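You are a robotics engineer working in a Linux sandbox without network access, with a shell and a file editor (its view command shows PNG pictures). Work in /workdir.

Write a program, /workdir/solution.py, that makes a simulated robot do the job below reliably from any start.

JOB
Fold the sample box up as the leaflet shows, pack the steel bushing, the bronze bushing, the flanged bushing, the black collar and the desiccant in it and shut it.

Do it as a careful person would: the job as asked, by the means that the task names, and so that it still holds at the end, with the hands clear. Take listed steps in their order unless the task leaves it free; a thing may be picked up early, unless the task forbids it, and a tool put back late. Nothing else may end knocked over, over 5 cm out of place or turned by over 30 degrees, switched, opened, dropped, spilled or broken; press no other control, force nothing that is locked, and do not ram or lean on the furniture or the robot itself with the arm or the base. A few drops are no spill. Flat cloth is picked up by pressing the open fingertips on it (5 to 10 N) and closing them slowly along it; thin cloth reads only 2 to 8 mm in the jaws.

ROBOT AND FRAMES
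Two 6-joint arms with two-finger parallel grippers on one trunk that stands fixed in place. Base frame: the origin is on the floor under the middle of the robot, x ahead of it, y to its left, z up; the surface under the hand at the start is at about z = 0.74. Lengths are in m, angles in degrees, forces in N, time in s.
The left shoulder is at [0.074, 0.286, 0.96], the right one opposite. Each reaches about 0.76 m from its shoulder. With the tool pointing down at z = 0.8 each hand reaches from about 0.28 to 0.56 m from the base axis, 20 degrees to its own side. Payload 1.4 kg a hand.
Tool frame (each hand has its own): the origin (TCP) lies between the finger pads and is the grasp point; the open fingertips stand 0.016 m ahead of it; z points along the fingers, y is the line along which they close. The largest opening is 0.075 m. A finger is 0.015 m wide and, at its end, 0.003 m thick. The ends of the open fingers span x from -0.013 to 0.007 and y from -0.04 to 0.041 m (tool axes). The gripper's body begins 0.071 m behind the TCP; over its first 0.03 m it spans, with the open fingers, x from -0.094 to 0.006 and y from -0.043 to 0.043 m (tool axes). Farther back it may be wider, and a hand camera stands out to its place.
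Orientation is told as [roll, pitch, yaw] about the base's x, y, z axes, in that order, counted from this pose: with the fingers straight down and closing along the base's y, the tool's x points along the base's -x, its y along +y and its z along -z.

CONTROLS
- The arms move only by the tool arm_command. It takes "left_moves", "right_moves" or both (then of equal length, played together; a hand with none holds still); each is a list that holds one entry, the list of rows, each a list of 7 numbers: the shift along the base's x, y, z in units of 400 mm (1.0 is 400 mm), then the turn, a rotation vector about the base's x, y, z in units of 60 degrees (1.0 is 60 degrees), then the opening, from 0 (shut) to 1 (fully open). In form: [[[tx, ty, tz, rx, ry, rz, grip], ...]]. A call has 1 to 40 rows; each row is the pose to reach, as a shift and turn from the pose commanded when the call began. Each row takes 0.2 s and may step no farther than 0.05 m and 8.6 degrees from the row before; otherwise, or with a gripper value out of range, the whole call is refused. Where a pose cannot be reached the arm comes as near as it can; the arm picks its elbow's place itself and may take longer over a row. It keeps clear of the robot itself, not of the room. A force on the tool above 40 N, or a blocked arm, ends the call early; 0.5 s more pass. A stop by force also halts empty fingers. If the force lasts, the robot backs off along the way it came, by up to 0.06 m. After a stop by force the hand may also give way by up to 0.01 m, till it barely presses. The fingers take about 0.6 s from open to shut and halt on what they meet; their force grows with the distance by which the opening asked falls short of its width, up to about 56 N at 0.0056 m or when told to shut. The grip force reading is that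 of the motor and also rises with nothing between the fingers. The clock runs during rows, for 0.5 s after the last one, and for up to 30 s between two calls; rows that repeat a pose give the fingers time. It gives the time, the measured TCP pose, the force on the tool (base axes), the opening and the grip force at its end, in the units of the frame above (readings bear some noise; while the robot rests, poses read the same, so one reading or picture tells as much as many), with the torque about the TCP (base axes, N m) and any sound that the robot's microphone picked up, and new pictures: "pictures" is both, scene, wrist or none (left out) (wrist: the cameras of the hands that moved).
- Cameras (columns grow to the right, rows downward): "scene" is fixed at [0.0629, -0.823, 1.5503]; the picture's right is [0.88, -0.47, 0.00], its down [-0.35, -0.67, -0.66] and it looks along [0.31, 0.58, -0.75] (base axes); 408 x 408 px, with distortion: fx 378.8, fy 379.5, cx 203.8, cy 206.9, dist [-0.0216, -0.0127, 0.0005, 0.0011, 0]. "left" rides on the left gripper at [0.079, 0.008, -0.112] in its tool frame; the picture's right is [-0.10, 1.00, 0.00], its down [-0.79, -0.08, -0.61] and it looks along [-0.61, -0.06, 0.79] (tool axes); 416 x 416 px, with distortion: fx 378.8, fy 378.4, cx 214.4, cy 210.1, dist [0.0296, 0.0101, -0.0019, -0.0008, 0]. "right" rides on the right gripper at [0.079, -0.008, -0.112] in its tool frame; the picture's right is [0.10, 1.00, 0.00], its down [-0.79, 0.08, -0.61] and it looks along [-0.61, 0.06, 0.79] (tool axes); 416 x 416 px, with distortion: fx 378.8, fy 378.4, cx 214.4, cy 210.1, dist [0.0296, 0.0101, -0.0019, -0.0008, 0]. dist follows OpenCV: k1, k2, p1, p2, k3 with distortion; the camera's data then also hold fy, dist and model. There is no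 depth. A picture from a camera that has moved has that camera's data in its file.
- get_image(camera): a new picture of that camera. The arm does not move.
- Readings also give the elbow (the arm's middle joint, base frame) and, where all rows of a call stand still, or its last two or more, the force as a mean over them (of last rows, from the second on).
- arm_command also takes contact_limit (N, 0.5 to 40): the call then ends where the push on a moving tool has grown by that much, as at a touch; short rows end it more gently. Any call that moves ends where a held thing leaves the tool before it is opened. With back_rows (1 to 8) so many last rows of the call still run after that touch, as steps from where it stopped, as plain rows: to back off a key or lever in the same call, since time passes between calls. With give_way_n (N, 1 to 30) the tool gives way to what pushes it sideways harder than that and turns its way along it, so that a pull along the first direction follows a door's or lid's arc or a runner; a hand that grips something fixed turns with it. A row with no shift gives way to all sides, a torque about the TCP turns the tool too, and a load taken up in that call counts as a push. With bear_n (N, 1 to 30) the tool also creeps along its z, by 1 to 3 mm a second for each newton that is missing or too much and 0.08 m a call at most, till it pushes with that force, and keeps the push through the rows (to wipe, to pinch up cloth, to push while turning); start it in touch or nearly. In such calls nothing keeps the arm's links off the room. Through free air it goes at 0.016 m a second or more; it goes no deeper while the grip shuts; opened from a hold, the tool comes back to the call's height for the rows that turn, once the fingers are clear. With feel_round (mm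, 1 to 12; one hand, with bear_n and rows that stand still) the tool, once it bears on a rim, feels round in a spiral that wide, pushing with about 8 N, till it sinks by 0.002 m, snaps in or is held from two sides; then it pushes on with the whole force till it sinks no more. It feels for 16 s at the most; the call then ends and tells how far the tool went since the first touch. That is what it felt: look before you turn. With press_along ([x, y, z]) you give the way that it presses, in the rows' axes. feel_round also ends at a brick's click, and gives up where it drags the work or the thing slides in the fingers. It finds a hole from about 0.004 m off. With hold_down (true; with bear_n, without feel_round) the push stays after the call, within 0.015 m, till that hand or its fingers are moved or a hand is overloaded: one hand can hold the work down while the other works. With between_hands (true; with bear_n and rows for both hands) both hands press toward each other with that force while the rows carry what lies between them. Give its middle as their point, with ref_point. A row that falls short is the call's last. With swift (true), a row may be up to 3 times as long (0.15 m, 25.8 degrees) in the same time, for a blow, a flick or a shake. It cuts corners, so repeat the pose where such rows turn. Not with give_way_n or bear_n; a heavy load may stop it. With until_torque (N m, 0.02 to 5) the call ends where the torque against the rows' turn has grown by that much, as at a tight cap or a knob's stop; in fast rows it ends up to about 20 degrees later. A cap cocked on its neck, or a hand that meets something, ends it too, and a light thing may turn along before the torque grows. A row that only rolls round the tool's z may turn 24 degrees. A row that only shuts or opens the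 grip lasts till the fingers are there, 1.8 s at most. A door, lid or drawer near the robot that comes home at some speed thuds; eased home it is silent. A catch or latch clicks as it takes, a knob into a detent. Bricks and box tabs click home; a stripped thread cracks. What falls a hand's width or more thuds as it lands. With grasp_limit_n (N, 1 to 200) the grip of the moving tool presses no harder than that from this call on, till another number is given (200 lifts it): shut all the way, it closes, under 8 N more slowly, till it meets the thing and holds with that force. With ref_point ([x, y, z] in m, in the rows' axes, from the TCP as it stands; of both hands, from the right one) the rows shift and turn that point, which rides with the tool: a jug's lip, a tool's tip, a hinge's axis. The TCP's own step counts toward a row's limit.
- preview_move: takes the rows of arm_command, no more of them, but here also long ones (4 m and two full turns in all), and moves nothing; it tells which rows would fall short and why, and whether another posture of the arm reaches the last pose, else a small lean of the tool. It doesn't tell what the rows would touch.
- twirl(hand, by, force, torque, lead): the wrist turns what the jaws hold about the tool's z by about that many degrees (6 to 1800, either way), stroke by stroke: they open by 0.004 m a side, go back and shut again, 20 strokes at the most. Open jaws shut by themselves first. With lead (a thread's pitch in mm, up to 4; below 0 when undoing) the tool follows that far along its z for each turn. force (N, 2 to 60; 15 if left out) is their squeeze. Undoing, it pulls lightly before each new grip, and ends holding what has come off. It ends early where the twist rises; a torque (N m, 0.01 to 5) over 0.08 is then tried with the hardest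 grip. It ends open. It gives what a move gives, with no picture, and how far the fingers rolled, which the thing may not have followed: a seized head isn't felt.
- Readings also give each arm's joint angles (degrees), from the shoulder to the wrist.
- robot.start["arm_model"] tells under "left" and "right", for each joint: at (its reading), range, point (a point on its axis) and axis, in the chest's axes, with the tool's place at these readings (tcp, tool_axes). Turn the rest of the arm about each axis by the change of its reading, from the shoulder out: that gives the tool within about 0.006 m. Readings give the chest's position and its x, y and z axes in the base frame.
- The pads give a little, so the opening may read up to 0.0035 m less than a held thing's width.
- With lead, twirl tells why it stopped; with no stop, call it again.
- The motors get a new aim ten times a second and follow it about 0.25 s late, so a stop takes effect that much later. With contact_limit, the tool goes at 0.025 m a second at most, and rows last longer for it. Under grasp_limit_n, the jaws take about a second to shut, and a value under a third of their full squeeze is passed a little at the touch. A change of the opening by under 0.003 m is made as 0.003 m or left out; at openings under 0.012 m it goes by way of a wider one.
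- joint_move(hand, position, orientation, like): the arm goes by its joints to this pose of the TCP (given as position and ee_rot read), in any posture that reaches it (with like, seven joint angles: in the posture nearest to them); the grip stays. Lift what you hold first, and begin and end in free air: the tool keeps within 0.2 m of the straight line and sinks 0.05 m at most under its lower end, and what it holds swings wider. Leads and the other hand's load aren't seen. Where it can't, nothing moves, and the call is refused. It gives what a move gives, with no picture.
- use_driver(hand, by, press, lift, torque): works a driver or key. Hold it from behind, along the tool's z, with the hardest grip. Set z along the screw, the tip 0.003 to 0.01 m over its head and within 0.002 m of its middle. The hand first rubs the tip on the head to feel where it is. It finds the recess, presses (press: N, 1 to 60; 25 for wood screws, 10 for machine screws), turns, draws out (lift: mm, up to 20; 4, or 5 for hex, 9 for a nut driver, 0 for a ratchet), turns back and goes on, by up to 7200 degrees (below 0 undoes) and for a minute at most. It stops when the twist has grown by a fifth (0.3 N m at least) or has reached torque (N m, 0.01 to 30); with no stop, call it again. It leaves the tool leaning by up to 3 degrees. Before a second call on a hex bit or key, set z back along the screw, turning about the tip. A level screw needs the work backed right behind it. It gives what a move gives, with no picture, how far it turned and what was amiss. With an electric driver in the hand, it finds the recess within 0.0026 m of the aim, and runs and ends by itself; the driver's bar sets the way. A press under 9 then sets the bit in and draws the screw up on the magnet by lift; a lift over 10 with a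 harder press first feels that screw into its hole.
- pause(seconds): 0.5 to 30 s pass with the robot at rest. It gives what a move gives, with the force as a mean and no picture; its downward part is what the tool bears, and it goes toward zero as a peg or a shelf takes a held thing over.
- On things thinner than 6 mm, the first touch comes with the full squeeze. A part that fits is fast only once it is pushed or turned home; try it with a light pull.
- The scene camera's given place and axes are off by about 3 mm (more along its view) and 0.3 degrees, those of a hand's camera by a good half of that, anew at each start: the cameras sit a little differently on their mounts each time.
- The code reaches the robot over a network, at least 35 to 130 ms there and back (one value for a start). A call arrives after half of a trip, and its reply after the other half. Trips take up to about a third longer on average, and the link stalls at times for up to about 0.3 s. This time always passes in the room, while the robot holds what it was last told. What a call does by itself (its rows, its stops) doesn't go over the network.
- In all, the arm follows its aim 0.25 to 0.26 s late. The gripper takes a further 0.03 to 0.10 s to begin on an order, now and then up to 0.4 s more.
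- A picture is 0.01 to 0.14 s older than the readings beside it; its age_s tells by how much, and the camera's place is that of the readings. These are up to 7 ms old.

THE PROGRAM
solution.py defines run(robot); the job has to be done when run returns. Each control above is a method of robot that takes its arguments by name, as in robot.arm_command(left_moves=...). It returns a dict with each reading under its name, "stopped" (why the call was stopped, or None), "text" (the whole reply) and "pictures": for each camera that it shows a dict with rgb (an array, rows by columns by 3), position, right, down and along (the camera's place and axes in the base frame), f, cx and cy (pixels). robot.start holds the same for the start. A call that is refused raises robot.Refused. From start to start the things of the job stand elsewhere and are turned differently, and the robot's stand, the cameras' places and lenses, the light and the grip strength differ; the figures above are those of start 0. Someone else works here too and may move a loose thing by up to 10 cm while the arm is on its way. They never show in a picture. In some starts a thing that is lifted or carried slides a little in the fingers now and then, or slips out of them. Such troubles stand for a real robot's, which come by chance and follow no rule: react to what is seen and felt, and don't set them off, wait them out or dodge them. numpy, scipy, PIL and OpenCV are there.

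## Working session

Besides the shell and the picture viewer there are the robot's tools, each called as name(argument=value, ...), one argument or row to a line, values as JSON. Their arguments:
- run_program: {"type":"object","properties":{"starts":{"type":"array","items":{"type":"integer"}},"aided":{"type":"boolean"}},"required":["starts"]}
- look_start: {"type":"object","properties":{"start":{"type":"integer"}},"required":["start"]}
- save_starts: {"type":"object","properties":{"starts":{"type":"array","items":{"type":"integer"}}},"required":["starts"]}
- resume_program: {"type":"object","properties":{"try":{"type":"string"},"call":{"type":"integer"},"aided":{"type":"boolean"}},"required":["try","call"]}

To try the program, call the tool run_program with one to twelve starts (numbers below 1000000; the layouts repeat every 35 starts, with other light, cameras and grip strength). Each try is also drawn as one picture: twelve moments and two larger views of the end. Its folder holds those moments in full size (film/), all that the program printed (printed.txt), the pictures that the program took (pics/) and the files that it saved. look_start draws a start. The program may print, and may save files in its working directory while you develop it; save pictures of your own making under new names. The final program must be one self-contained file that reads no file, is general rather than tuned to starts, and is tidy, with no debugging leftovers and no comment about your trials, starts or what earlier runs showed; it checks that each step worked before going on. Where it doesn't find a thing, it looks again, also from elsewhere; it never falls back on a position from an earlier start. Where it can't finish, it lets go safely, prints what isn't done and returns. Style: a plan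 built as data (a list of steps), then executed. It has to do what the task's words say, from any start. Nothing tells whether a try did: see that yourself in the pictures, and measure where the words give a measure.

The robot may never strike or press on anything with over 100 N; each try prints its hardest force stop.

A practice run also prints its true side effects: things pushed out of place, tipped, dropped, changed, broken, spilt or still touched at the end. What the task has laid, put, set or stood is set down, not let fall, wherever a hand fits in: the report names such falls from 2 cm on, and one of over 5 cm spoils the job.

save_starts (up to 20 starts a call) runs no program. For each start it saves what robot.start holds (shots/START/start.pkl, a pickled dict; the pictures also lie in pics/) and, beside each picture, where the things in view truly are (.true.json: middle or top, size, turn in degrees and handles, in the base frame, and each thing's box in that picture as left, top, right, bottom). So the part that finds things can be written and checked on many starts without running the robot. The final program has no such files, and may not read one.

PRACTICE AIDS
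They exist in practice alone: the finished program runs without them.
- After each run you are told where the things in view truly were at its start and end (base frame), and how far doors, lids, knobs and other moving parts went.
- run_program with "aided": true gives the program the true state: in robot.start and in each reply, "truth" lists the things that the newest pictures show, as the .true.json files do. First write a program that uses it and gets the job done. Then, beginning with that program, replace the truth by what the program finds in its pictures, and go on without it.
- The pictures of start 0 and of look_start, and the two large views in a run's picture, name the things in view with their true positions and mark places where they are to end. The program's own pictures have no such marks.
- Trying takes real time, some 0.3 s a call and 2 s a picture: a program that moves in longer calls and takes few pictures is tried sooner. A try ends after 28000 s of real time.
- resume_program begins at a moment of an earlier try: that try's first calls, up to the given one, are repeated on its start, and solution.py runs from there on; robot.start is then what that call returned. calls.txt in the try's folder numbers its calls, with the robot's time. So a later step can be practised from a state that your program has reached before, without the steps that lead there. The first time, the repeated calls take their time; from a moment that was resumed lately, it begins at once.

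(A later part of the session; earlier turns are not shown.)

```bash
cd /workdir && cat p6_shut.py p7_pack.py
```

```text
# ---------------------------------------------------------------- the front wall and its lock

class Straddle:
    """Poses of the left hand across the front wall, by its outer fingertip's y and z (mm); a roll below zero leans it outward."""

    def __init__(self, job, x):
        self.box, self.x = job.box, x
        self.pitch = job.left.choose((25, 30, 35, 40), self.extremes)[0]

    def extremes(self, pitch):
        self.pitch = pitch
        return [self((83, 24), 0, 9), self((84, 36), 0, 36), self((120, 70), 0, 30)]

    def __call__(self, outer, roll, width, force=(0, 0), **more):
        middle = np.array(outer) - width / 2 * np.array([cos(roll), sin(roll)])
        pitch = np.interp(roll, [-50, 0], [12, self.pitch])
        R = self.box.R @ turn(X, roll) @ turn(Y, -pitch) @ DOWN
        w = dict(p=self.box.at(self.x, *middle), R=R, grip=width, ramp=True, push=self.box.R @ [0, *force], at=0)
        return drawn_back(w, 5.5 * sin(pitch), **more)


def hold_base(job):
    """The right hand bears on the base, leaning away from the front wall."""
    hand, box = job.right, job.box
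    on = lambda: dict(p=box.at(-18, -55, CARD + 2), R=box.R @ turn(X, 30) @ DOWN, grip=0)
    job.arrive(hand, lambda: drawn_back(on(), 70))
    hand.move(above(on(), 8), settle=1)
    hand.bear(on(), 18)


def roll_in(job, span):
    """The outer finger pushes the front wall upright; the inner one then folds the inner wall down over the ears."""
    hand, box, start = job.left, job.box, job.box.angle['front']

    def under(front, force=0, off=0):
        p, R = box.on('front', 0, 81.6 + np.interp(front, [30, 88], [38, 36]), -off, front=front)
        return span(box.local(p)[1:], -55, 72, force * (R[:, 2] @ box.R)[1:])

    hand.travel(drawn_back(under(start, 0, 6), 50), height=100, settle=1)
    hand.move(under(start, 0, 6), settle=1)
    job.expect(5, 2, {'front': (52, 35, 60), 'top': (20, 0, 45), 'inner': (78, 68, 88)})
    hand.persist(*[under(a, 4.5 * (a - start) / (89 - start)) for a in np.linspace(start, 88, 9)])
    for outer, roll, width, force, squeeze in (
            ((84.5, 37), -55, 42, (-4, 0), 15), ((84.5, 36), -25, 38, (-2, -1.2), 15), ((84, 36), 0, 36, (-0.5, -2.5), 15),
            ((83.5, 26), 0, 32, (0, -6), 15), ((83, 24), 0, 0, (0, -6), 15), ((83, 24), 0, 0, (0, -6), 40)):
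        hand.persist(span(outer, roll, max(width, 9), force, rows=8, grip=width), dict(rows=5), grasp_limit_n=squeeze)
    if not 6 < hand.arm.width < 14:
        raise Trouble('the inner wall does not fold down')
    hand.persist(dict(push=NONE, rows=2), dict(grip=16, rows=3), span((86, 8), 0, 16, (0, -2), rows=6), dict(push=NONE, rows=2))
    hand.pinch(20, 6, 14, 'front wall')


def on_wall_top(box, x, z):
    return dict(p=box.at(x, 75, z), R=box.R @ turn(X, 10) @ turn(Z, 90) @ DOWN, grip=0)


def seat_tabs(job):
    """The right hand presses on the wall's top while the left jaws work the tabs into their slots."""
    left, right, box = job.left, job.right, job.box
    right.persist(dict(push=NONE, rows=2))
    right.travel(on_wall_top(box, 76, 70), height=85, settle=1)
    right.move(on_wall_top(box, 76, 55), settle=1)
    job.heard = ''
    right.bear(on_wall_top(box, 76, 51), 18)
    for press, squeeze in ((18, 10), (22, 6), (25, 20), (28, 8), (28, 30), (28, 12)):
        right.persist(dict(push=-press * Z, rows=3))
        for width in (13, 0):
            if 'click' not in job.heard:
                left.persist(dict(grip=width, rows=9), grasp_limit_n=squeeze)
    left.persist(dict(grip=15, rows=3))
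    right.wait(5)
    right.persist(dict(push=NONE, rows=3), on_wall_top(box, 76, 80), dict(p=box.at(40, -80, 110)))
    locked = 'click' in job.heard
    left.persist(dict(grip=30, rows=4), *([] if locked else [Straddle(job, -55)((108, 36), -30, OPEN, rows=8)]))
    left.persist(drawn_back(left.here(), 70))
    return locked


def lock_front(job):
    job.alone(job.right)
    place_box(job, 'front', WALLED_Y)
    for side in ('far', 'near'):
        slide(job, None, f'{side} side')
    job.look(job.right)
    hold_base(job)
    roll_in(job, Straddle(job, -55))
    if seat_tabs(job):
        job.expect(4, 2, {'front': (89, 87, 91), 'top': (87, 80, 90), 'inner': (92, 90, 100)})
        job.expect(0, 0, {f'{side} {name}': (89, 86, 91) for side in ('near', 'far') for name in ('side', 'front ear')})
    job.look(job.alone(job.right), 3)
    if job.box.angle['front'] < 80:
        raise Trouble('the inner wall does not lock')


# ---------------------------------------------------------------- the lid

def pin_base(job):
    """The left hand bears on the base, reaching in over the front wall with its body turned away from the right hand."""
    hand, p = job.left, job.box.at(-35, 8, CARD + 2)
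    on = lambda tilt: above(dict(p=p, R=facing(hand.arm.bearing(p), tilt) @ turn(Z, 45), grip=0), 4 * sin(tilt))
    tilt = hand.choose((31, 35, 39), lambda tilt: [above(on(tilt), 70), on(tilt)])[0]
    hand.travel(above(on(tilt), 8), height=75, settle=1)
    hand.bear(on(tilt), 18)


def raise_back(job):
    """Creases the back wall by the far wing, while the box is empty and can be held down from inside."""
    hand, left, box = job.right, job.left, job.box

    def held(back, stance, force=0):
        p = box.on('far wing', 104, -171, back=back, lid=0, far_wing=88)[0]
        R = box.R @ turn(X, stance[0] - back) @ turn(Y, -stance[1]) @ turn(Z, 90) @ DOWN
        return dict(p=p, R=R, push=force * box.frames(back=back, lid=0)['lid'][0][:, 2], at=0)

    for _ in range(3):
        if box.angle['back'] > 28:
            return
        place_box(job, 'far', WALLED_Y)
        start = max(0, box.angle['back'])
        arc = lambda stance: [held(a, stance, min(2, a / 8)) for a in np.arange(start, 89, 4)]
        stances = [(roll, pitch) for roll in (35, 28, 20, 12) for pitch in (0, 10, 20)]
        stance, n = hand.choose(stances, lambda stance: [drawn_back(held(start, stance), 50)] + arc(stance))
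        job.arrive(hand, lambda: drawn_back(held(start, stance), 45, grip=30))
        pin_base(job)
        hand.move(held(start, stance), settle=1)
        job.expect(3, 1.5, {'back': (38, 0, 55), 'lid': (1, -5, 8), 'top': (85, 78, 90), 'inner': (95, 90, 102)})
        hand.pinch(50, 1, 7, 'far wing')
        way = arc(stance)[:max(1, n - 1)]
        hand.persist(*way)
        hand.wait(10)
        hand.persist(*way[:12:-1], held(46, stance))
        hand.jaws(30)
        hand.move(drawn_back(held(46, stance), 45))
        home = unit((left.arm.points[0] - left.here()['p']) * [1, 1, 0])
        left.persist(dict(push=NONE, rows=2), dict(p=left.here()['p'] + 0.06 * Z + 0.03 * home),
                     dict(p=left.here()['p'] + 0.07 * Z + 0.17 * home))
        job.look(job.alone(hand))
    raise Trouble('the back wall does not stay up')


def press_home(job):
    """Presses the front wall's top level again, since raising the back wall lifts it a little."""
    hand, box = job.alone(job.right), job.box
    job.arrive(hand, lambda: on_wall_top(box, 0, 75))
    hand.move(on_wall_top(box, 0, 56), settle=1)
    hand.bear(on_wall_top(box, 0, 51), 22)
    hand.wait(2)
    hand.persist(dict(push=NONE, rows=3), on_wall_top(box, 0, 90))
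    job.expect(2, 1, {'front': (89, 45, 91), 'top': (88, 84, 90), 'inner': (91, 90, 96)})
    job.look(hand)
    if box.angle['front'] < 80:
        raise Trouble('the front wall has come open')


def on_lid(box, back, lid, s, off, roll, force=0, **more):
    """The right hand's shut tip at the lid's outside, s mm from its hinge."""
    p, R = box.on('lid', -20, -128.8 - s, -off, back=back, lid=lid)
    return dict(p=p, R=box.R @ turn(X, roll) @ DOWN, push=force * R[:, 2], at=0, grip=0, **more)


def push_lid(job, stages):
    """Pushes the lid on through (back wall's angle, lid's angle, the hand's roll, force); gives whether it follows."""
    hand, box = job.right, job.box
    for back, lid, roll, force in stages:
        w = on_lid(box, back, lid, 105, 2, roll, force, rows=5, rough=True)
        hand.persist(w)
        if (w['p'] - hand.arm.pose()[0]) @ unit(w['push']) > 14 * MM:
            return False
    return True


def close_lid(job):
    """The right hand pushes the lid over. The left holds the front wall, and its inner finger guides the flap in."""
    left, right, box = job.left, job.right, job.box
    job.look(job.alone(right))
    back, lid, span = box.angle['back'], box.angle['lid'], Straddle(job, -30)
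    horn = lambda roll, width=12: span((73 + width * cos(roll), 43 + width * sin(roll)), roll, width, ramp=False)
    right.travel(on_lid(box, back, lid, 175, 35, 10), height=120)
    right.move(on_lid(box, back, lid, 150, 35, 22, rough=True), on_lid(box, back, lid, 120, 22, 30, rough=True))
    left.travel(above(span((92, 35), -32, 32), 35), height=85, settle=1)
    left.move(span((92, 35), -32, 32), settle=1)
    left.persist(dict(horn(-32), rows=4), settle=1)
    left.pinch(6, 7, 22, 'front wall')
    job.expect(6, 3, {'back': (47, 30, 91), 'lid': (25, 0, 92)})
    right.persist(*[on_lid(box, max(b, back), max(a, lid), 110, 2, 34, force, rows=4, rough=True) for b, a, force in
                    ((50, 4, 0.5), (65, 8, 1), (80, 10, 1.5), (88, 20, 2), (89, 35, 2)) if b + a > back + lid + 5])
    seated = push_lid(job, [(89, 44, 32, 2), (89, 53, 30, 2), (89, 62, 28, 2)])
    if seated:
        left.persist(dict(horn(-17), grip=0, rows=6))
        seated = push_lid(job, [(89, angle, 25, 2.5) for angle in (68, 76, 84)])
    if seated:
        job.expect(0, 0, {'back': (90, 88, 91), 'lid': (91, 85, 93), 'flap': (89, 86, 92)})
    else:
        right.persist(on_lid(box, 85, 25, 110, 10, 34, rows=10, rough=True), on_lid(box, 45, 15, 120, 25, 30, rows=8, rough=True))
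    left.jaws(20)
    left.persist(drawn_back(left.here(), 45), span((135, 90), -35, 20))
    if seated:
        right.persist(on_lid(box, 90, 90, 105, 2, 15, 3, rows=4), on_lid(box, 90, 90, 105, 2, 15, 7, rows=4))
        right.wait(8)
        right.persist(dict(push=NONE, rows=3), on_lid(box, 85, 80, 105, 50, 15, rows=8))
    job.doubts.update(back=(30, 91), lid=(0, 93))
    job.look(job.alone(right), 3)
    if box.angle['lid'] + box.angle['back'] < 172:
        raise Trouble('the lid does not stay shut')


# ---------------------------------------------------------------- packing

def grasp(job, hand, name, xy, tilt, spare, floor=0, headings=None):
    """The best way for a hand, tilted so far, to stand round a part at xy with spare mm in the jaws; None if there is none."""
    part, best = PARTS[name], (3, None)
    ahead, leeway = np.interp(tilt, [44, 51, 52], [4, -2, -8]), 0 if floor or tilt > 45 else 8 * MM
    for heading in headings or hand.arm.bearing(xy) + np.array([0, 15, -15, 30, -30, 50, -50, 70, -70, 90, -90]):
        z = floor + max(6 + (part.diameter - part.waist) / 4, 1.6 * (tilt - 45)) + 5.5 * sin(tilt) + ahead * cos(tilt)
        w = drawn_back(dict(p=np.array([*xy, TABLE + z * MM]), R=facing(heading, tilt), push=NONE), -ahead)
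        beyond = dict(w, p=w['p'] + leeway * turn(Z, hand.arm.bearing(xy)) @ X)
        if hand.arm.reach([above(beyond, 66 if floor else 36), w]) == 2:
            room = min(10, job.room(w, part.diameter + spare, name))
            best = max(best, (room, w), key=lambda entry: entry[0])
            if room == 10:
                break
    return best[1]


def in_the_way(job, xy):
    """Whether a part there would meet the box's front or the left hand at work on it."""
    return FAR_X - 0.13 < xy[0] < FAR_X + 0.15 and xy[1] < WALLED_Y + (0.22 if xy[0] < FAR_X + 0.02 else 0.19)


def free_spots(job, name, spots):
    """Those of the spots that leave room round a part, the roomiest first."""
    room = lambda xy: min([np.linalg.norm(xy - other) for n, other in job.parts.items() if n != name] + [0.12])
    return sorted((xy for xy in np.array(spots) if room(xy) > 0.07), key=lambda xy: -room(xy))


def plan_carry(job, name, goals, hands, floor=0):
    """A hand, how it takes the part, and how it sets it down at the first of the goals that it can; or None."""
    headings = [job.box.yaw + swing for swing in (0, 15, -15)] if floor else None
    for tilt in (0, 10, 20) if floor else (0, 10, 20, 30, 38, 44, 47, 49, 51, 52):
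        for hand in hands:
            pick = grasp(job, hand, name, job.parts[name], tilt, 24)
            for goal in goals if pick else []:
                place = grasp(job, hand, name, goal, tilt, 9 if floor else 20, floor, headings)
                if place:
                    return hand, pick, place, goal
    return None


def carry(job, name, hand, pick, place, goal, floor=0):
    """Takes a part to the goal. Gives whether it is seen to stand there; else its place is known anew or not at all."""
    part, xy, height = PARTS[name], job.parts[name], 72 if floor else 42
    job.alone(hand).travel(above(pick, 32, grip=part.diameter + 24), height=42, settle=1)
    seen = job.sight_part(hand, name, xy)
    del job.parts[name]
    if seen is None:
        return False
    if np.linalg.norm(seen - xy) > 0.008:
        job.parts[name] = seen
        return False
    pick = dict(pick, p=pick['p'] + [*(seen - xy), 0], rough=True)
    hand.move(above(pick, 20), dict(pick, rows=3), settle=1)
    try:
        hand.pinch(40, part.waist - 5, part.waist + 4, name)
        hand.travel(above(place, height - (place['p'][2] - TABLE) / MM), height, settle=1)
        hand.move(above(place, 8), settle=1)
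    except Trouble:
        if hand.arm.width > part.waist - 5 and np.linalg.norm(hand.arm.pose()[0] - pick['p']) > 0.01:
            hand.travel(pick, height)
        hand.jaws(part.diameter + 8)
        hand.move(above(hand.here(), 50, rough=True))
        return False
    hand.persist(dict(place, push=-1.5 * Z, at=0, rows=3))
    hand.jaws(part.waist + (9 if floor else 20))
    hand.persist(above(place, 62 if floor else 40, rough=True, rows=4))
    seen = job.sight_part(hand, name, goal, floor)
    if seen is not None:
        job.parts[name] = seen
    return seen is not None and np.linalg.norm(seen - goal) < 0.02


def clear_the_way(job):
    """Finds the parts, and sets aside those that stand where the box's front is to be worked on."""
    spots = [(x, y) for y in np.arange(0.04, 0.3, 0.04) for x in np.arange(0.32, 0.55, 0.04)]
    job.survey()
    for name in PARTS:
        for _ in range(5):
            if name in job.parts and in_the_way(job, job.parts[name]):
                plan = plan_carry(job, name, free_spots(job, name, spots), [job.left])
                if plan and not carry(job, name, *plan) and name not in job.parts:
                    job.survey()


def look_inside(job):
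    """Notes which parts stand in the box."""
    hand, box = job.alone(job.right), job.box
    poses = list(job.viewpoints(hand, box.at(0, 0, 20), 0.25))
    inside = job.spot_parts([job.view_from(hand, w) for w in poses[:3]], list(PARTS), TABLE + CARD * MM)
    job.parts = {**{name: xy for name, xy in job.parts.items() if name not in job.packed}, **inside}
    job.packed = list(inside)


def pack(job, name):
    """The right hand puts the part in its place; a part beyond its reach is first set down nearer."""
    relay = [(x, y) for x in np.arange(0.36, 0.47, 0.025) for y in np.arange(-0.06, 0.07, 0.025) if np.hypot(x - 0.06, y + 0.3) < 0.47]
    for _ in range(10):
        if name not in job.parts:
            look_inside(job)
        if name in job.packed:
            return
        if name not in job.parts:
            job.survey()
        if name not in job.parts:
            raise Trouble(f'the {name} is not to be seen')
        slots = [job.box.at(*part.slot, 0)[:2] for part in (PARTS[name], *PARTS.values())]
        slots = [xy for xy in slots if all(np.linalg.norm(xy - job.parts[n]) > 0.046 for n in job.packed)]
        plan = plan_carry(job, name, slots, [job.right], CARD)
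        if plan:
            if carry(job, name, *plan, CARD):
                return job.packed.append(name)
            if name in job.parts and job.in_box(job.parts[name]):
                del job.parts[name]
            continue
        plan = plan_carry(job, name, free_spots(job, name, relay), [job.left, job.right])
        if not plan:
            raise Trouble(f'the {name} is out of reach')
        carry(job, name, *plan)
    raise Trouble(f'the {name} does not get into the box')


def check_contents(job):
    look_inside(job)
    for name in PARTS:
        if name not in job.packed:
            pack(job, name)


def clear_hands(job):
    job.park(job.left)
    job.park(job.right)


# ---------------------------------------------------------------- the plan

PLAN = [
    ('find the blank', find_blank),
    ('calibrate the right hand', calibrate, 'right'),
    ("find the table's edge", find_table_edge),
    ('square the blank', place_box, 'far', FLAT_Y),
    ('calibrate the left hand', calibrate, 'left'),
    ('find the parts', clear_the_way),
    *[(f'fold up the {side} side', fold_up, f'{side} side', FLAT_Y) for side in ('far', 'near')],
    *[(f'fold in the {side} {end} ear', fold_ear, side, end) for side in ('near', 'far') for end in ('back', 'front')],
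    ('crease the inner wall', fold_up, 'inner', FLAT_Y),
    ('raise the front wall', fold_up, 'front', FLAT_Y),
    ('roll in and lock the inner wall', lock_front),
    *[(f'fold up the {name}', fold_up, name, WALLED_Y) for name in ('near wing', 'flap', 'far wing')],
    ('raise the back wall', raise_back),
    ('press the front wall home', press_home),
    *[(f'pack the {name}', pack, name) for name in PARTS],
    ('check the contents', check_contents),
    ('shut the lid', close_lid),
    ('take the hands clear', clear_hands),
]


def attempt(job, step, arguments, tries=3):
    """Does a step; after a trouble it lets go, looks at the box and begins the step anew. Gives the last trouble, if it fails."""
    trouble = None
    for _ in range(tries):
        try:
            if trouble and step not in (find_blank, calibrate):
                job.expect(8, 3)
                job.look(job.right, 3)
            return step(job, *arguments)
        except (Trouble, job.robot.Refused) as error:
            trouble = error
            job.let_go()
    return trouble


def run(robot):
    job = Job(robot)
    for number, (_, step, *arguments) in enumerate(PLAN):
        trouble = attempt(job, step, arguments)
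        if trouble:
            print(f'Stopped: {trouble}. Not done: ' + '; '.join(entry[0] for entry in PLAN[number:]) + '.')
            return
```

```bash
cd /workdir && cat dev.py t38.py t36.py rep.py lg.sh tr.sh sv.py
```

```text
# ================================================================ DEV ONLY
import pickle, time, traceback, os
np.set_printoptions(precision=1,suppress=True,linewidth=200)
TN={'right side':'near side','left side':'far side','right front ear':'near front ear','left front ear':'far front ear','right back ear':'near back ear','left back ear':'far back ear','front wall':'front','wall top':'top','inner wall':'inner','back wall':'back','lid':'lid','right lid wing':'near wing','left lid wing':'far wing','lid flap':'flap'}
SHORT={'near side':'ns','far side':'fs','near front ear':'nfe','far front ear':'ffe','near back ear':'nbe','far back ear':'fbe','front':'fr','top':'top','inner':'in','back':'bk','lid':'lid','near wing':'nw','far wing':'fw','flap':'fl'}
TRUE=Box(); TRUE.tilt=0; TRUE.parts={}; TRUE.seen=[]; TRUE.time=0; LOG=[]; SEEN=[]; T0=time.process_time()
def log(*a):
    with open('log.txt','a') as f: print('%4d'%TRUE.time,*a,file=f)
def truth_into(box,things):
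    d={x['name']:x for x in things or []}; box.seen=[]
    box.parts.update({n:(np.array(d[n]['centre']),d[n].get('tilt')) for n in PARTS if n in d})
    for k,v in TN.items():
        if 'sample box '+k in d: box.angle[v]=d['sample box '+k]['now']; box.seen.append(v)
    if 'sample box' not in d: return
    box.tilt=d['sample box']['tilt']; A=[[0,0]];B=[d['sample box']['centre'][:2]]
    for k,v in {'back wall':[0,-.0816],'front wall':[0,.0816],'right side':[-.0965,0],'left side':[.0965,0]}.items():
        if 'sample box '+k in d: A.append(v);B.append(d['sample box '+k]['pivot'][:2])
    A=np.array(A)@[1,1j];B=np.array(B)@[1,1j]
    r=np.sum((B-B.mean())*np.conj(A-A.mean())) if len(A)>2 else np.exp(1j*np.radians(d['sample box']['yaw']-180))
    r/=abs(r); t=B.mean()-r*A.mean(); box.origin=np.array([t.real,t.imag,TABLE]); box.yaw=np.degrees(np.angle(r))
def state(box,names=None):
    return '|%.0f %.0f %.1f %d| '%(*box.origin[:2]*1000,box.yaw,getattr(box,'tilt',0))+' '.join('%s=%.0f'%(SHORT[k],box.angle[k]) for k in (names or HINGES) if names or abs(box.angle[k])>1.5)
class Spy:
    def __init__(s,robot): s.r,s.start,s.Refused,s.n=robot,robot.start,robot.Refused,0
    def __getattr__(s,name):
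        def call(**k):
            s.n+=1; r=getattr(s.r,name)(**k); TRUE.time=r.get('time_s',TRUE.time); truth_into(TRUE,r.get('truth'))
            if r.get('heard'): log('  heard',r['heard'])
            cut=r.get('stopped') or next((r[x] for x in r if 'reach' in x),None)
            if cut: log('  cut',[f.name for f in traceback.extract_stack()[-6:-3]],str(cut)[:150])
            if name=='arm_command':
                h='left' if 'left_moves' in k else 'right'; job=s.job; b=TRUE if 'truth' in r else job.box
                with open('trace.txt','a') as f: print(s.n,'%.0f'%TRUE.time,h[0],'/'.join('%s:%d'%(x.name,x.lineno) for x in [y for y in traceback.extract_stack()[-7:-2] if y.name not in('move','persist','send','attempt','f','run','fold_up')][-2:]),job.box.local(np.array(r[h+'_position'])).round().astype(int),'w%.1f g%.0f'%(r[h+'_grip_width']*1000,r[h+'_grasp_force']),np.round(r[h+'_contact_force']).astype(int),state(b),file=f)
            return r
        return call
_digest,_spot,_attempt,_view,_choose=Job.digest,Job.spot_parts,attempt,Job.view,Hand.choose
def dev_view(job,name):
    pic=job.robot.get_image(camera=name)['pictures'][name]; v=View(name,pic,job.arms)
    v.record=(name,dict(pic,rgb=cv2.imencode('.png',pic['rgb'])[1]),{h:(a.q.copy(),a.side.copy(),a.width) for h,a in job.arms.items()}); return v
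def dev_digest(job,views):
    x,cov,doubts=job.sight.get(),job.sight.cov.copy(),dict(job.doubts); got=[]; up=job.sight.update
    job.sight.update=lambda *a:got.append(up(*a)) or got[0]
    ok=_digest(job,views); del job.sight.update; b=job.box
    SEEN.append(dict(t=TRUE.time,x=x,cov=cov,doubts=doubts,views=[v.record for v in views],after=job.sight.get(),true=(TRUE.origin,TRUE.yaw,dict(TRUE.angle),list(TRUE.seen))))
    names=[n for n in HINGES if n in doubts or (n in TRUE.seen and abs(b.angle[n]-TRUE.angle[n])>3)] if len(views)>1 else []
    log('  see#%d'%(len(SEEN)-1),views[0].name[0]+str(len(views)),'mis%.2f'%got[0],'' if ok else 'REJECT','d%d,%d,%.1f'%(*((b.origin-TRUE.origin)[:2]*1000).round(),b.yaw-TRUE.yaw) if TRUE.seen else state(b,['lid']),
        *(['at %d,%d,%d'%(*TRUE.origin[:2]*1000,TRUE.yaw)] if names else []),*['%s=%.0f~%.0f/%.0f%s'%(SHORT[n],b.angle[n],np.degrees(np.sqrt(job.sight.cov.diagonal()[48+HINGES.index(n)])),TRUE.angle[n],'' if n in TRUE.seen else '?') for n in names])
    return ok
def dev_spot(job,views,names,floor=TABLE):
    f=_spot(job,views,names,floor)
    SEEN.append(dict(t=TRUE.time,x=job.sight.get(),views=[v.record for v in views[-3:]],names=names,floor=floor,parts=dict(TRUE.parts)))
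    log('  parts#%d'%(len(SEEN)-1),views[0].name[0]+str(len(views)),*['%s:%s'%(n[:5],'%d,%d'%tuple((f[n]-(TRUE.parts[n][0][:2] if n in TRUE.parts else 0))*1000) if n in f else '-') for n in names]); return f
_sp=Job.sight_part
def dev_sp(job,hand,name,xy,floor=0):
    v=job.view(hand.name); job.view=lambda n:v; f=_sp(job,hand,name,xy,floor); del job.view
    SEEN.append(dict(t=TRUE.time,x=job.sight.get(),views=[v.record],names=[name],floor=TABLE+floor*MM,parts=dict(TRUE.parts)))
    log('  part#%d'%(len(SEEN)-1),hand.name[0],name[:5],'-' if f is None else '%d,%d moved %d'%(*(f-(TRUE.parts[name][0][:2] if name in TRUE.parts else 0))*1000,np.linalg.norm(f-xy)*1000)); return f
Job.sight_part=dev_sp
def dev_choose(hand,options,poses):
    o,n=_choose(hand,options,poses); m=len(poses(o))
    if n<m: log('  reach',o,n,m)
    return o,n
Job.view,Job.digest,Job.spot_parts,Hand.choose=dev_view,dev_digest,dev_spot,dev_choose
_take=Job.take; JOINT=[]
def dev_take(job,reply):
    r=_take(job,reply)
    JOINT.append((job.robot.n,[f.name for f in traceback.extract_stack()[-5:-1]],{h:dict(aim=a.aim.copy(),q=a.q.copy(),wanted=getattr(a,'wanted',a.q).copy(),side=a.side.copy(),push=a.push.copy(),tip=job.box.local(a.pose()[0]),goal=job.box.local(a.goal[0]) if a.goal else None,offset=a.offset.copy()) for h,a in job.arms.items()})); return r
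Job.take=dev_take
def dump(job): return dict(adrift={h:a.adrift for h,a in job.hands.items()},arms={h:dict(a.__dict__) for h,a in job.arms.items()},box=dict(job.box.__dict__),errors=job.sight.errors,cov=job.sight.cov,true=dict(TRUE.__dict__),job={k:getattr(job,k) for k in('parts','doubts','heard','table_edge','packed')})
def run(robot):
    first=0; robot=Spy(robot)
    if RESUME:
        folder,first=RESUME; robot.start=pickle.load(open(folder+'/start.pkl','rb')); S=pickle.load(open(f'{folder}/state{first}.pkl','rb'))
    pickle.dump(robot.start,open('start.pkl','wb')); truth_into(TRUE,robot.start.get('truth')); job=robot.job=Job(robot)
    if RESUME:
        for h,a in job.arms.items(): a.__dict__.update(S['arms'][h]); job.hands[h].adrift=S.get('adrift',{}).get(h,True)
        job.box.__dict__.update(S['box']); job.sight.errors,job.sight.cov=S['errors'],S['cov']; job.__dict__.update(S['job']); TRUE.__dict__.update(S['true']); robot.n=S['n']
    def logged(step):
        def f(job,*a):
            try: return step(job,*a)
            except (Trouble,robot.Refused) as e: log('  TROUBLE',str(e)[:200]); print('%d:'%number,str(e)[:90]); raise
        return f
    try:
        for number,(title,step,*arguments) in list(enumerate(PLAN))[first:LAST+1]:
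            job.take(robot.pause(seconds=0.5)); pickle.dump(dict(dump(job),n=robot.n),open(f'state{number}.pkl','wb')); log(number,title,'call',robot.n,'edge %.3f'%job.table_edge if number==3 else '')
            g=globals(); wrapped=logged(step); keep=g[step.__name__]
            if step.__name__ in('find_blank','calibrate'): g[step.__name__]=wrapped
            trouble=_attempt(job,wrapped,arguments,TRIES); g[step.__name__]=keep
            if trouble: print('FAILED',number,title); break
        else:
            job.take(robot.pause(seconds=0.5)); pickle.dump(dict(dump(job),n=robot.n),open(f'state{number+1}.pkl','wb')); log(number+1,'end call',robot.n)
    finally:
        pickle.dump(SEEN,open('seen.pkl','wb')); pickle.dump(JOINT,open('joint.pkl','wb')); print('t%d cpu%d'%(TRUE.time,time.process_time()-T0),state(TRUE if TRUE.seen else job.box))
# draw the fit: python3 t38.py run k...
from rep import *
job,S=load(sys.argv[1]); ims=[]
for k in sys.argv[2:]:
    e=S[int(k)]; vs=views(job,e); job.sight.cov=e['cov'].copy(); m=job.sight.update(vs,e['doubts']); b=job.box
    print(k,'mis %.3f'%m,((b.origin-e['true'][0])[:2]*1000).round(1),{n:(round(b.angle[n]),round(e['true'][2][n])) for n in e['doubts']})
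    for v in vs:
        im=cv2.resize(v.rgb[...,::-1].astype(np.uint8),None,fx=2,fy=2); fr=b.frames()
        for name,(R,t) in fr.items():
            uv=v.project(SLABS[name]@R.T+t)*2+.5
            for h in (0,1): cv2.polylines(im,[np.round(uv[h::2]).astype(np.int32)],True,(255,0,0),1)
        names,pts,nr,sh=v.edges(fr,3)
        for n,p in zip(names,v.project(pts)*2+.5): cv2.circle(im,tuple(p.astype(int)),2,[(0,0,255),(0,255,0),(0,255,255)][0 if n==0 else 1 if 'side' in list(PANELS)[n] else 2],-1)
        ims.append(im[:832,:832] if im.shape[0]>=832 else cv2.resize(im,(832,832)))
while len(ims)%2: ims.append(0*ims[0])
cv2.imwrite('v/a.png',cv2.resize(np.vstack([np.hstack(ims[i:i+2]) for i in range(0,len(ims),2)]),None,fx=.75,fy=.75,interpolation=cv2.INTER_AREA))
from rep import *
import re
for d in sys.argv[1:]:
    r=Rb(); r.start=pickle.load(open(f'runs/{d}/start.pkl','rb')); arm=Arm(r.start,'right'); J={n:(st,a) for n,st,a in pickle.load(open(f'runs/{d}/joint.pkl','rb'))}
    L=open(f'runs/{d}/trace.txt').read().splitlines(); steps=[(int(l.split()[0]),' '.join(l.split()[2:-2])) for l in open(f'runs/{d}/log.txt') if re.match(r' *\d+ \d+ .* call',l)]
    for i,l in enumerate(L):
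        if 'sweep' in l and float(re.search(r' w([\d.]+)',l)[1])<32:
            n,t=map(int,l.split()[:2]); name=[s for tt,s in steps if tt<=t][-1].replace('fold up the ','').replace(' call','').strip(); name=[k for k in CREASES if name.startswith(k)][0]
            key={'far side':'fs','near side':'ns','far wing':'fw','near wing':'nw','flap':'fl'}[name]
            ang=lambda l:int((re.search(' '+key+r'=(-?\d+)',l) or [0,0])[1])
            a=J[n][1]['right']; w=float(re.search(r' w([\d.]+)',l)[1]); R=arm.chain(a['q']+a['offset'])[1]
            yaw=float(re.search(r'\|-?\d+ -?\d+ (\S+)',l)[1]); out=np.array([*PANELS[name][2],0.]); y=turn(Z,-yaw)@R[:,1]; y*=np.sign(y@out)
            h=np.array([*CREASES[name][0],1.5]); o=a['tip']+y*w/2-h; p=a['tip']-y*w/2-h
            est=angle_of(o@out,o[2])-np.degrees(np.arcsin(1.5/np.hypot(o@out,o[2])))
            print(d[4:],key,'w%.1f'%w,re.search(r' g\S+',l)[0],'plant %.1f %.1f roll %.0f outer %.1f %.1f est %.0f'%(p@out,p[2],angle_of(y@out,y[2]),o@out,o[2],est),'true',ang(l),'rest',ang(L[min(i+4,len(L)-1)]),re.search(r'\[[^\]]*\] \|',l)[0])
# replay helpers: from rep import *; job,S=load('086_start8'); vs=views(job,S[106])
import pickle,glob,numpy as np,sys,time
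exec(open('/workdir/solution.py').read().split('# ================================================================ DEV ONLY')[0])
np.set_printoptions(precision=2,suppress=True,linewidth=200)
class Rb: pass
def load(f):
    d=f'/workdir/runs/{f}'; r=Rb(); r.start=pickle.load(open(d+'/start.pkl','rb')); return Job(r),pickle.load(open(d+'/seen.pkl','rb'))
def views(job,e):
    job.sight.set(e['x']); out=[]
    for name,pic,arms in e['views']:
        for h,(q,side,w) in arms.items(): a=job.arms[h]; a.q,a.side,a.width=q,side,w
        v=View(name,dict(pic,rgb=cv2.imdecode(pic['rgb'],1)),job.arms); job.sight.place(v); out.append(v)
    return out
# sh lg.sh folderprefix : log without routine single views
for d in /workdir/runs/$1; do echo == $d | sed 's/.*runs.//'; grep -v "see#[0-9]* [rls]1 mis0.0[0-9]  d" $d/log.txt | cut -c1-${2:-130}; done
# sh tr.sh folder from to
awk -v a=$2 -v b=$3 '$1>=a && $1<=b' /workdir/runs/$1/trace.txt | grep -v "view_from\|park" | cut -c1-${4:-120}
# python3 sv.py folderprefix out idx... : montage of the views of SEEN entries
import sys,pickle,glob,cv2,numpy as np
d=glob.glob('/workdir/runs/'+sys.argv[1]+'*')[0]; S=pickle.load(open(d+'/seen.pkl','rb'))
ims=[]
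for k in sys.argv[3:]:
    for name,pic,_ in S[int(k)]['views']:
        im=cv2.imdecode(pic['rgb'],1)[...,::-1].copy(); im=cv2.resize(im,(416,416)); cv2.putText(im,k+name[0],(5,20),0,0.7,(0,0,255),2); ims.append(im)
c=min(4,len(ims))
while len(ims)%c: ims.append(0*ims[0])
cv2.imwrite(sys.argv[2],np.vstack([np.hstack(ims[i:i+c]) for i in range(0,len(ims),c)]))
```

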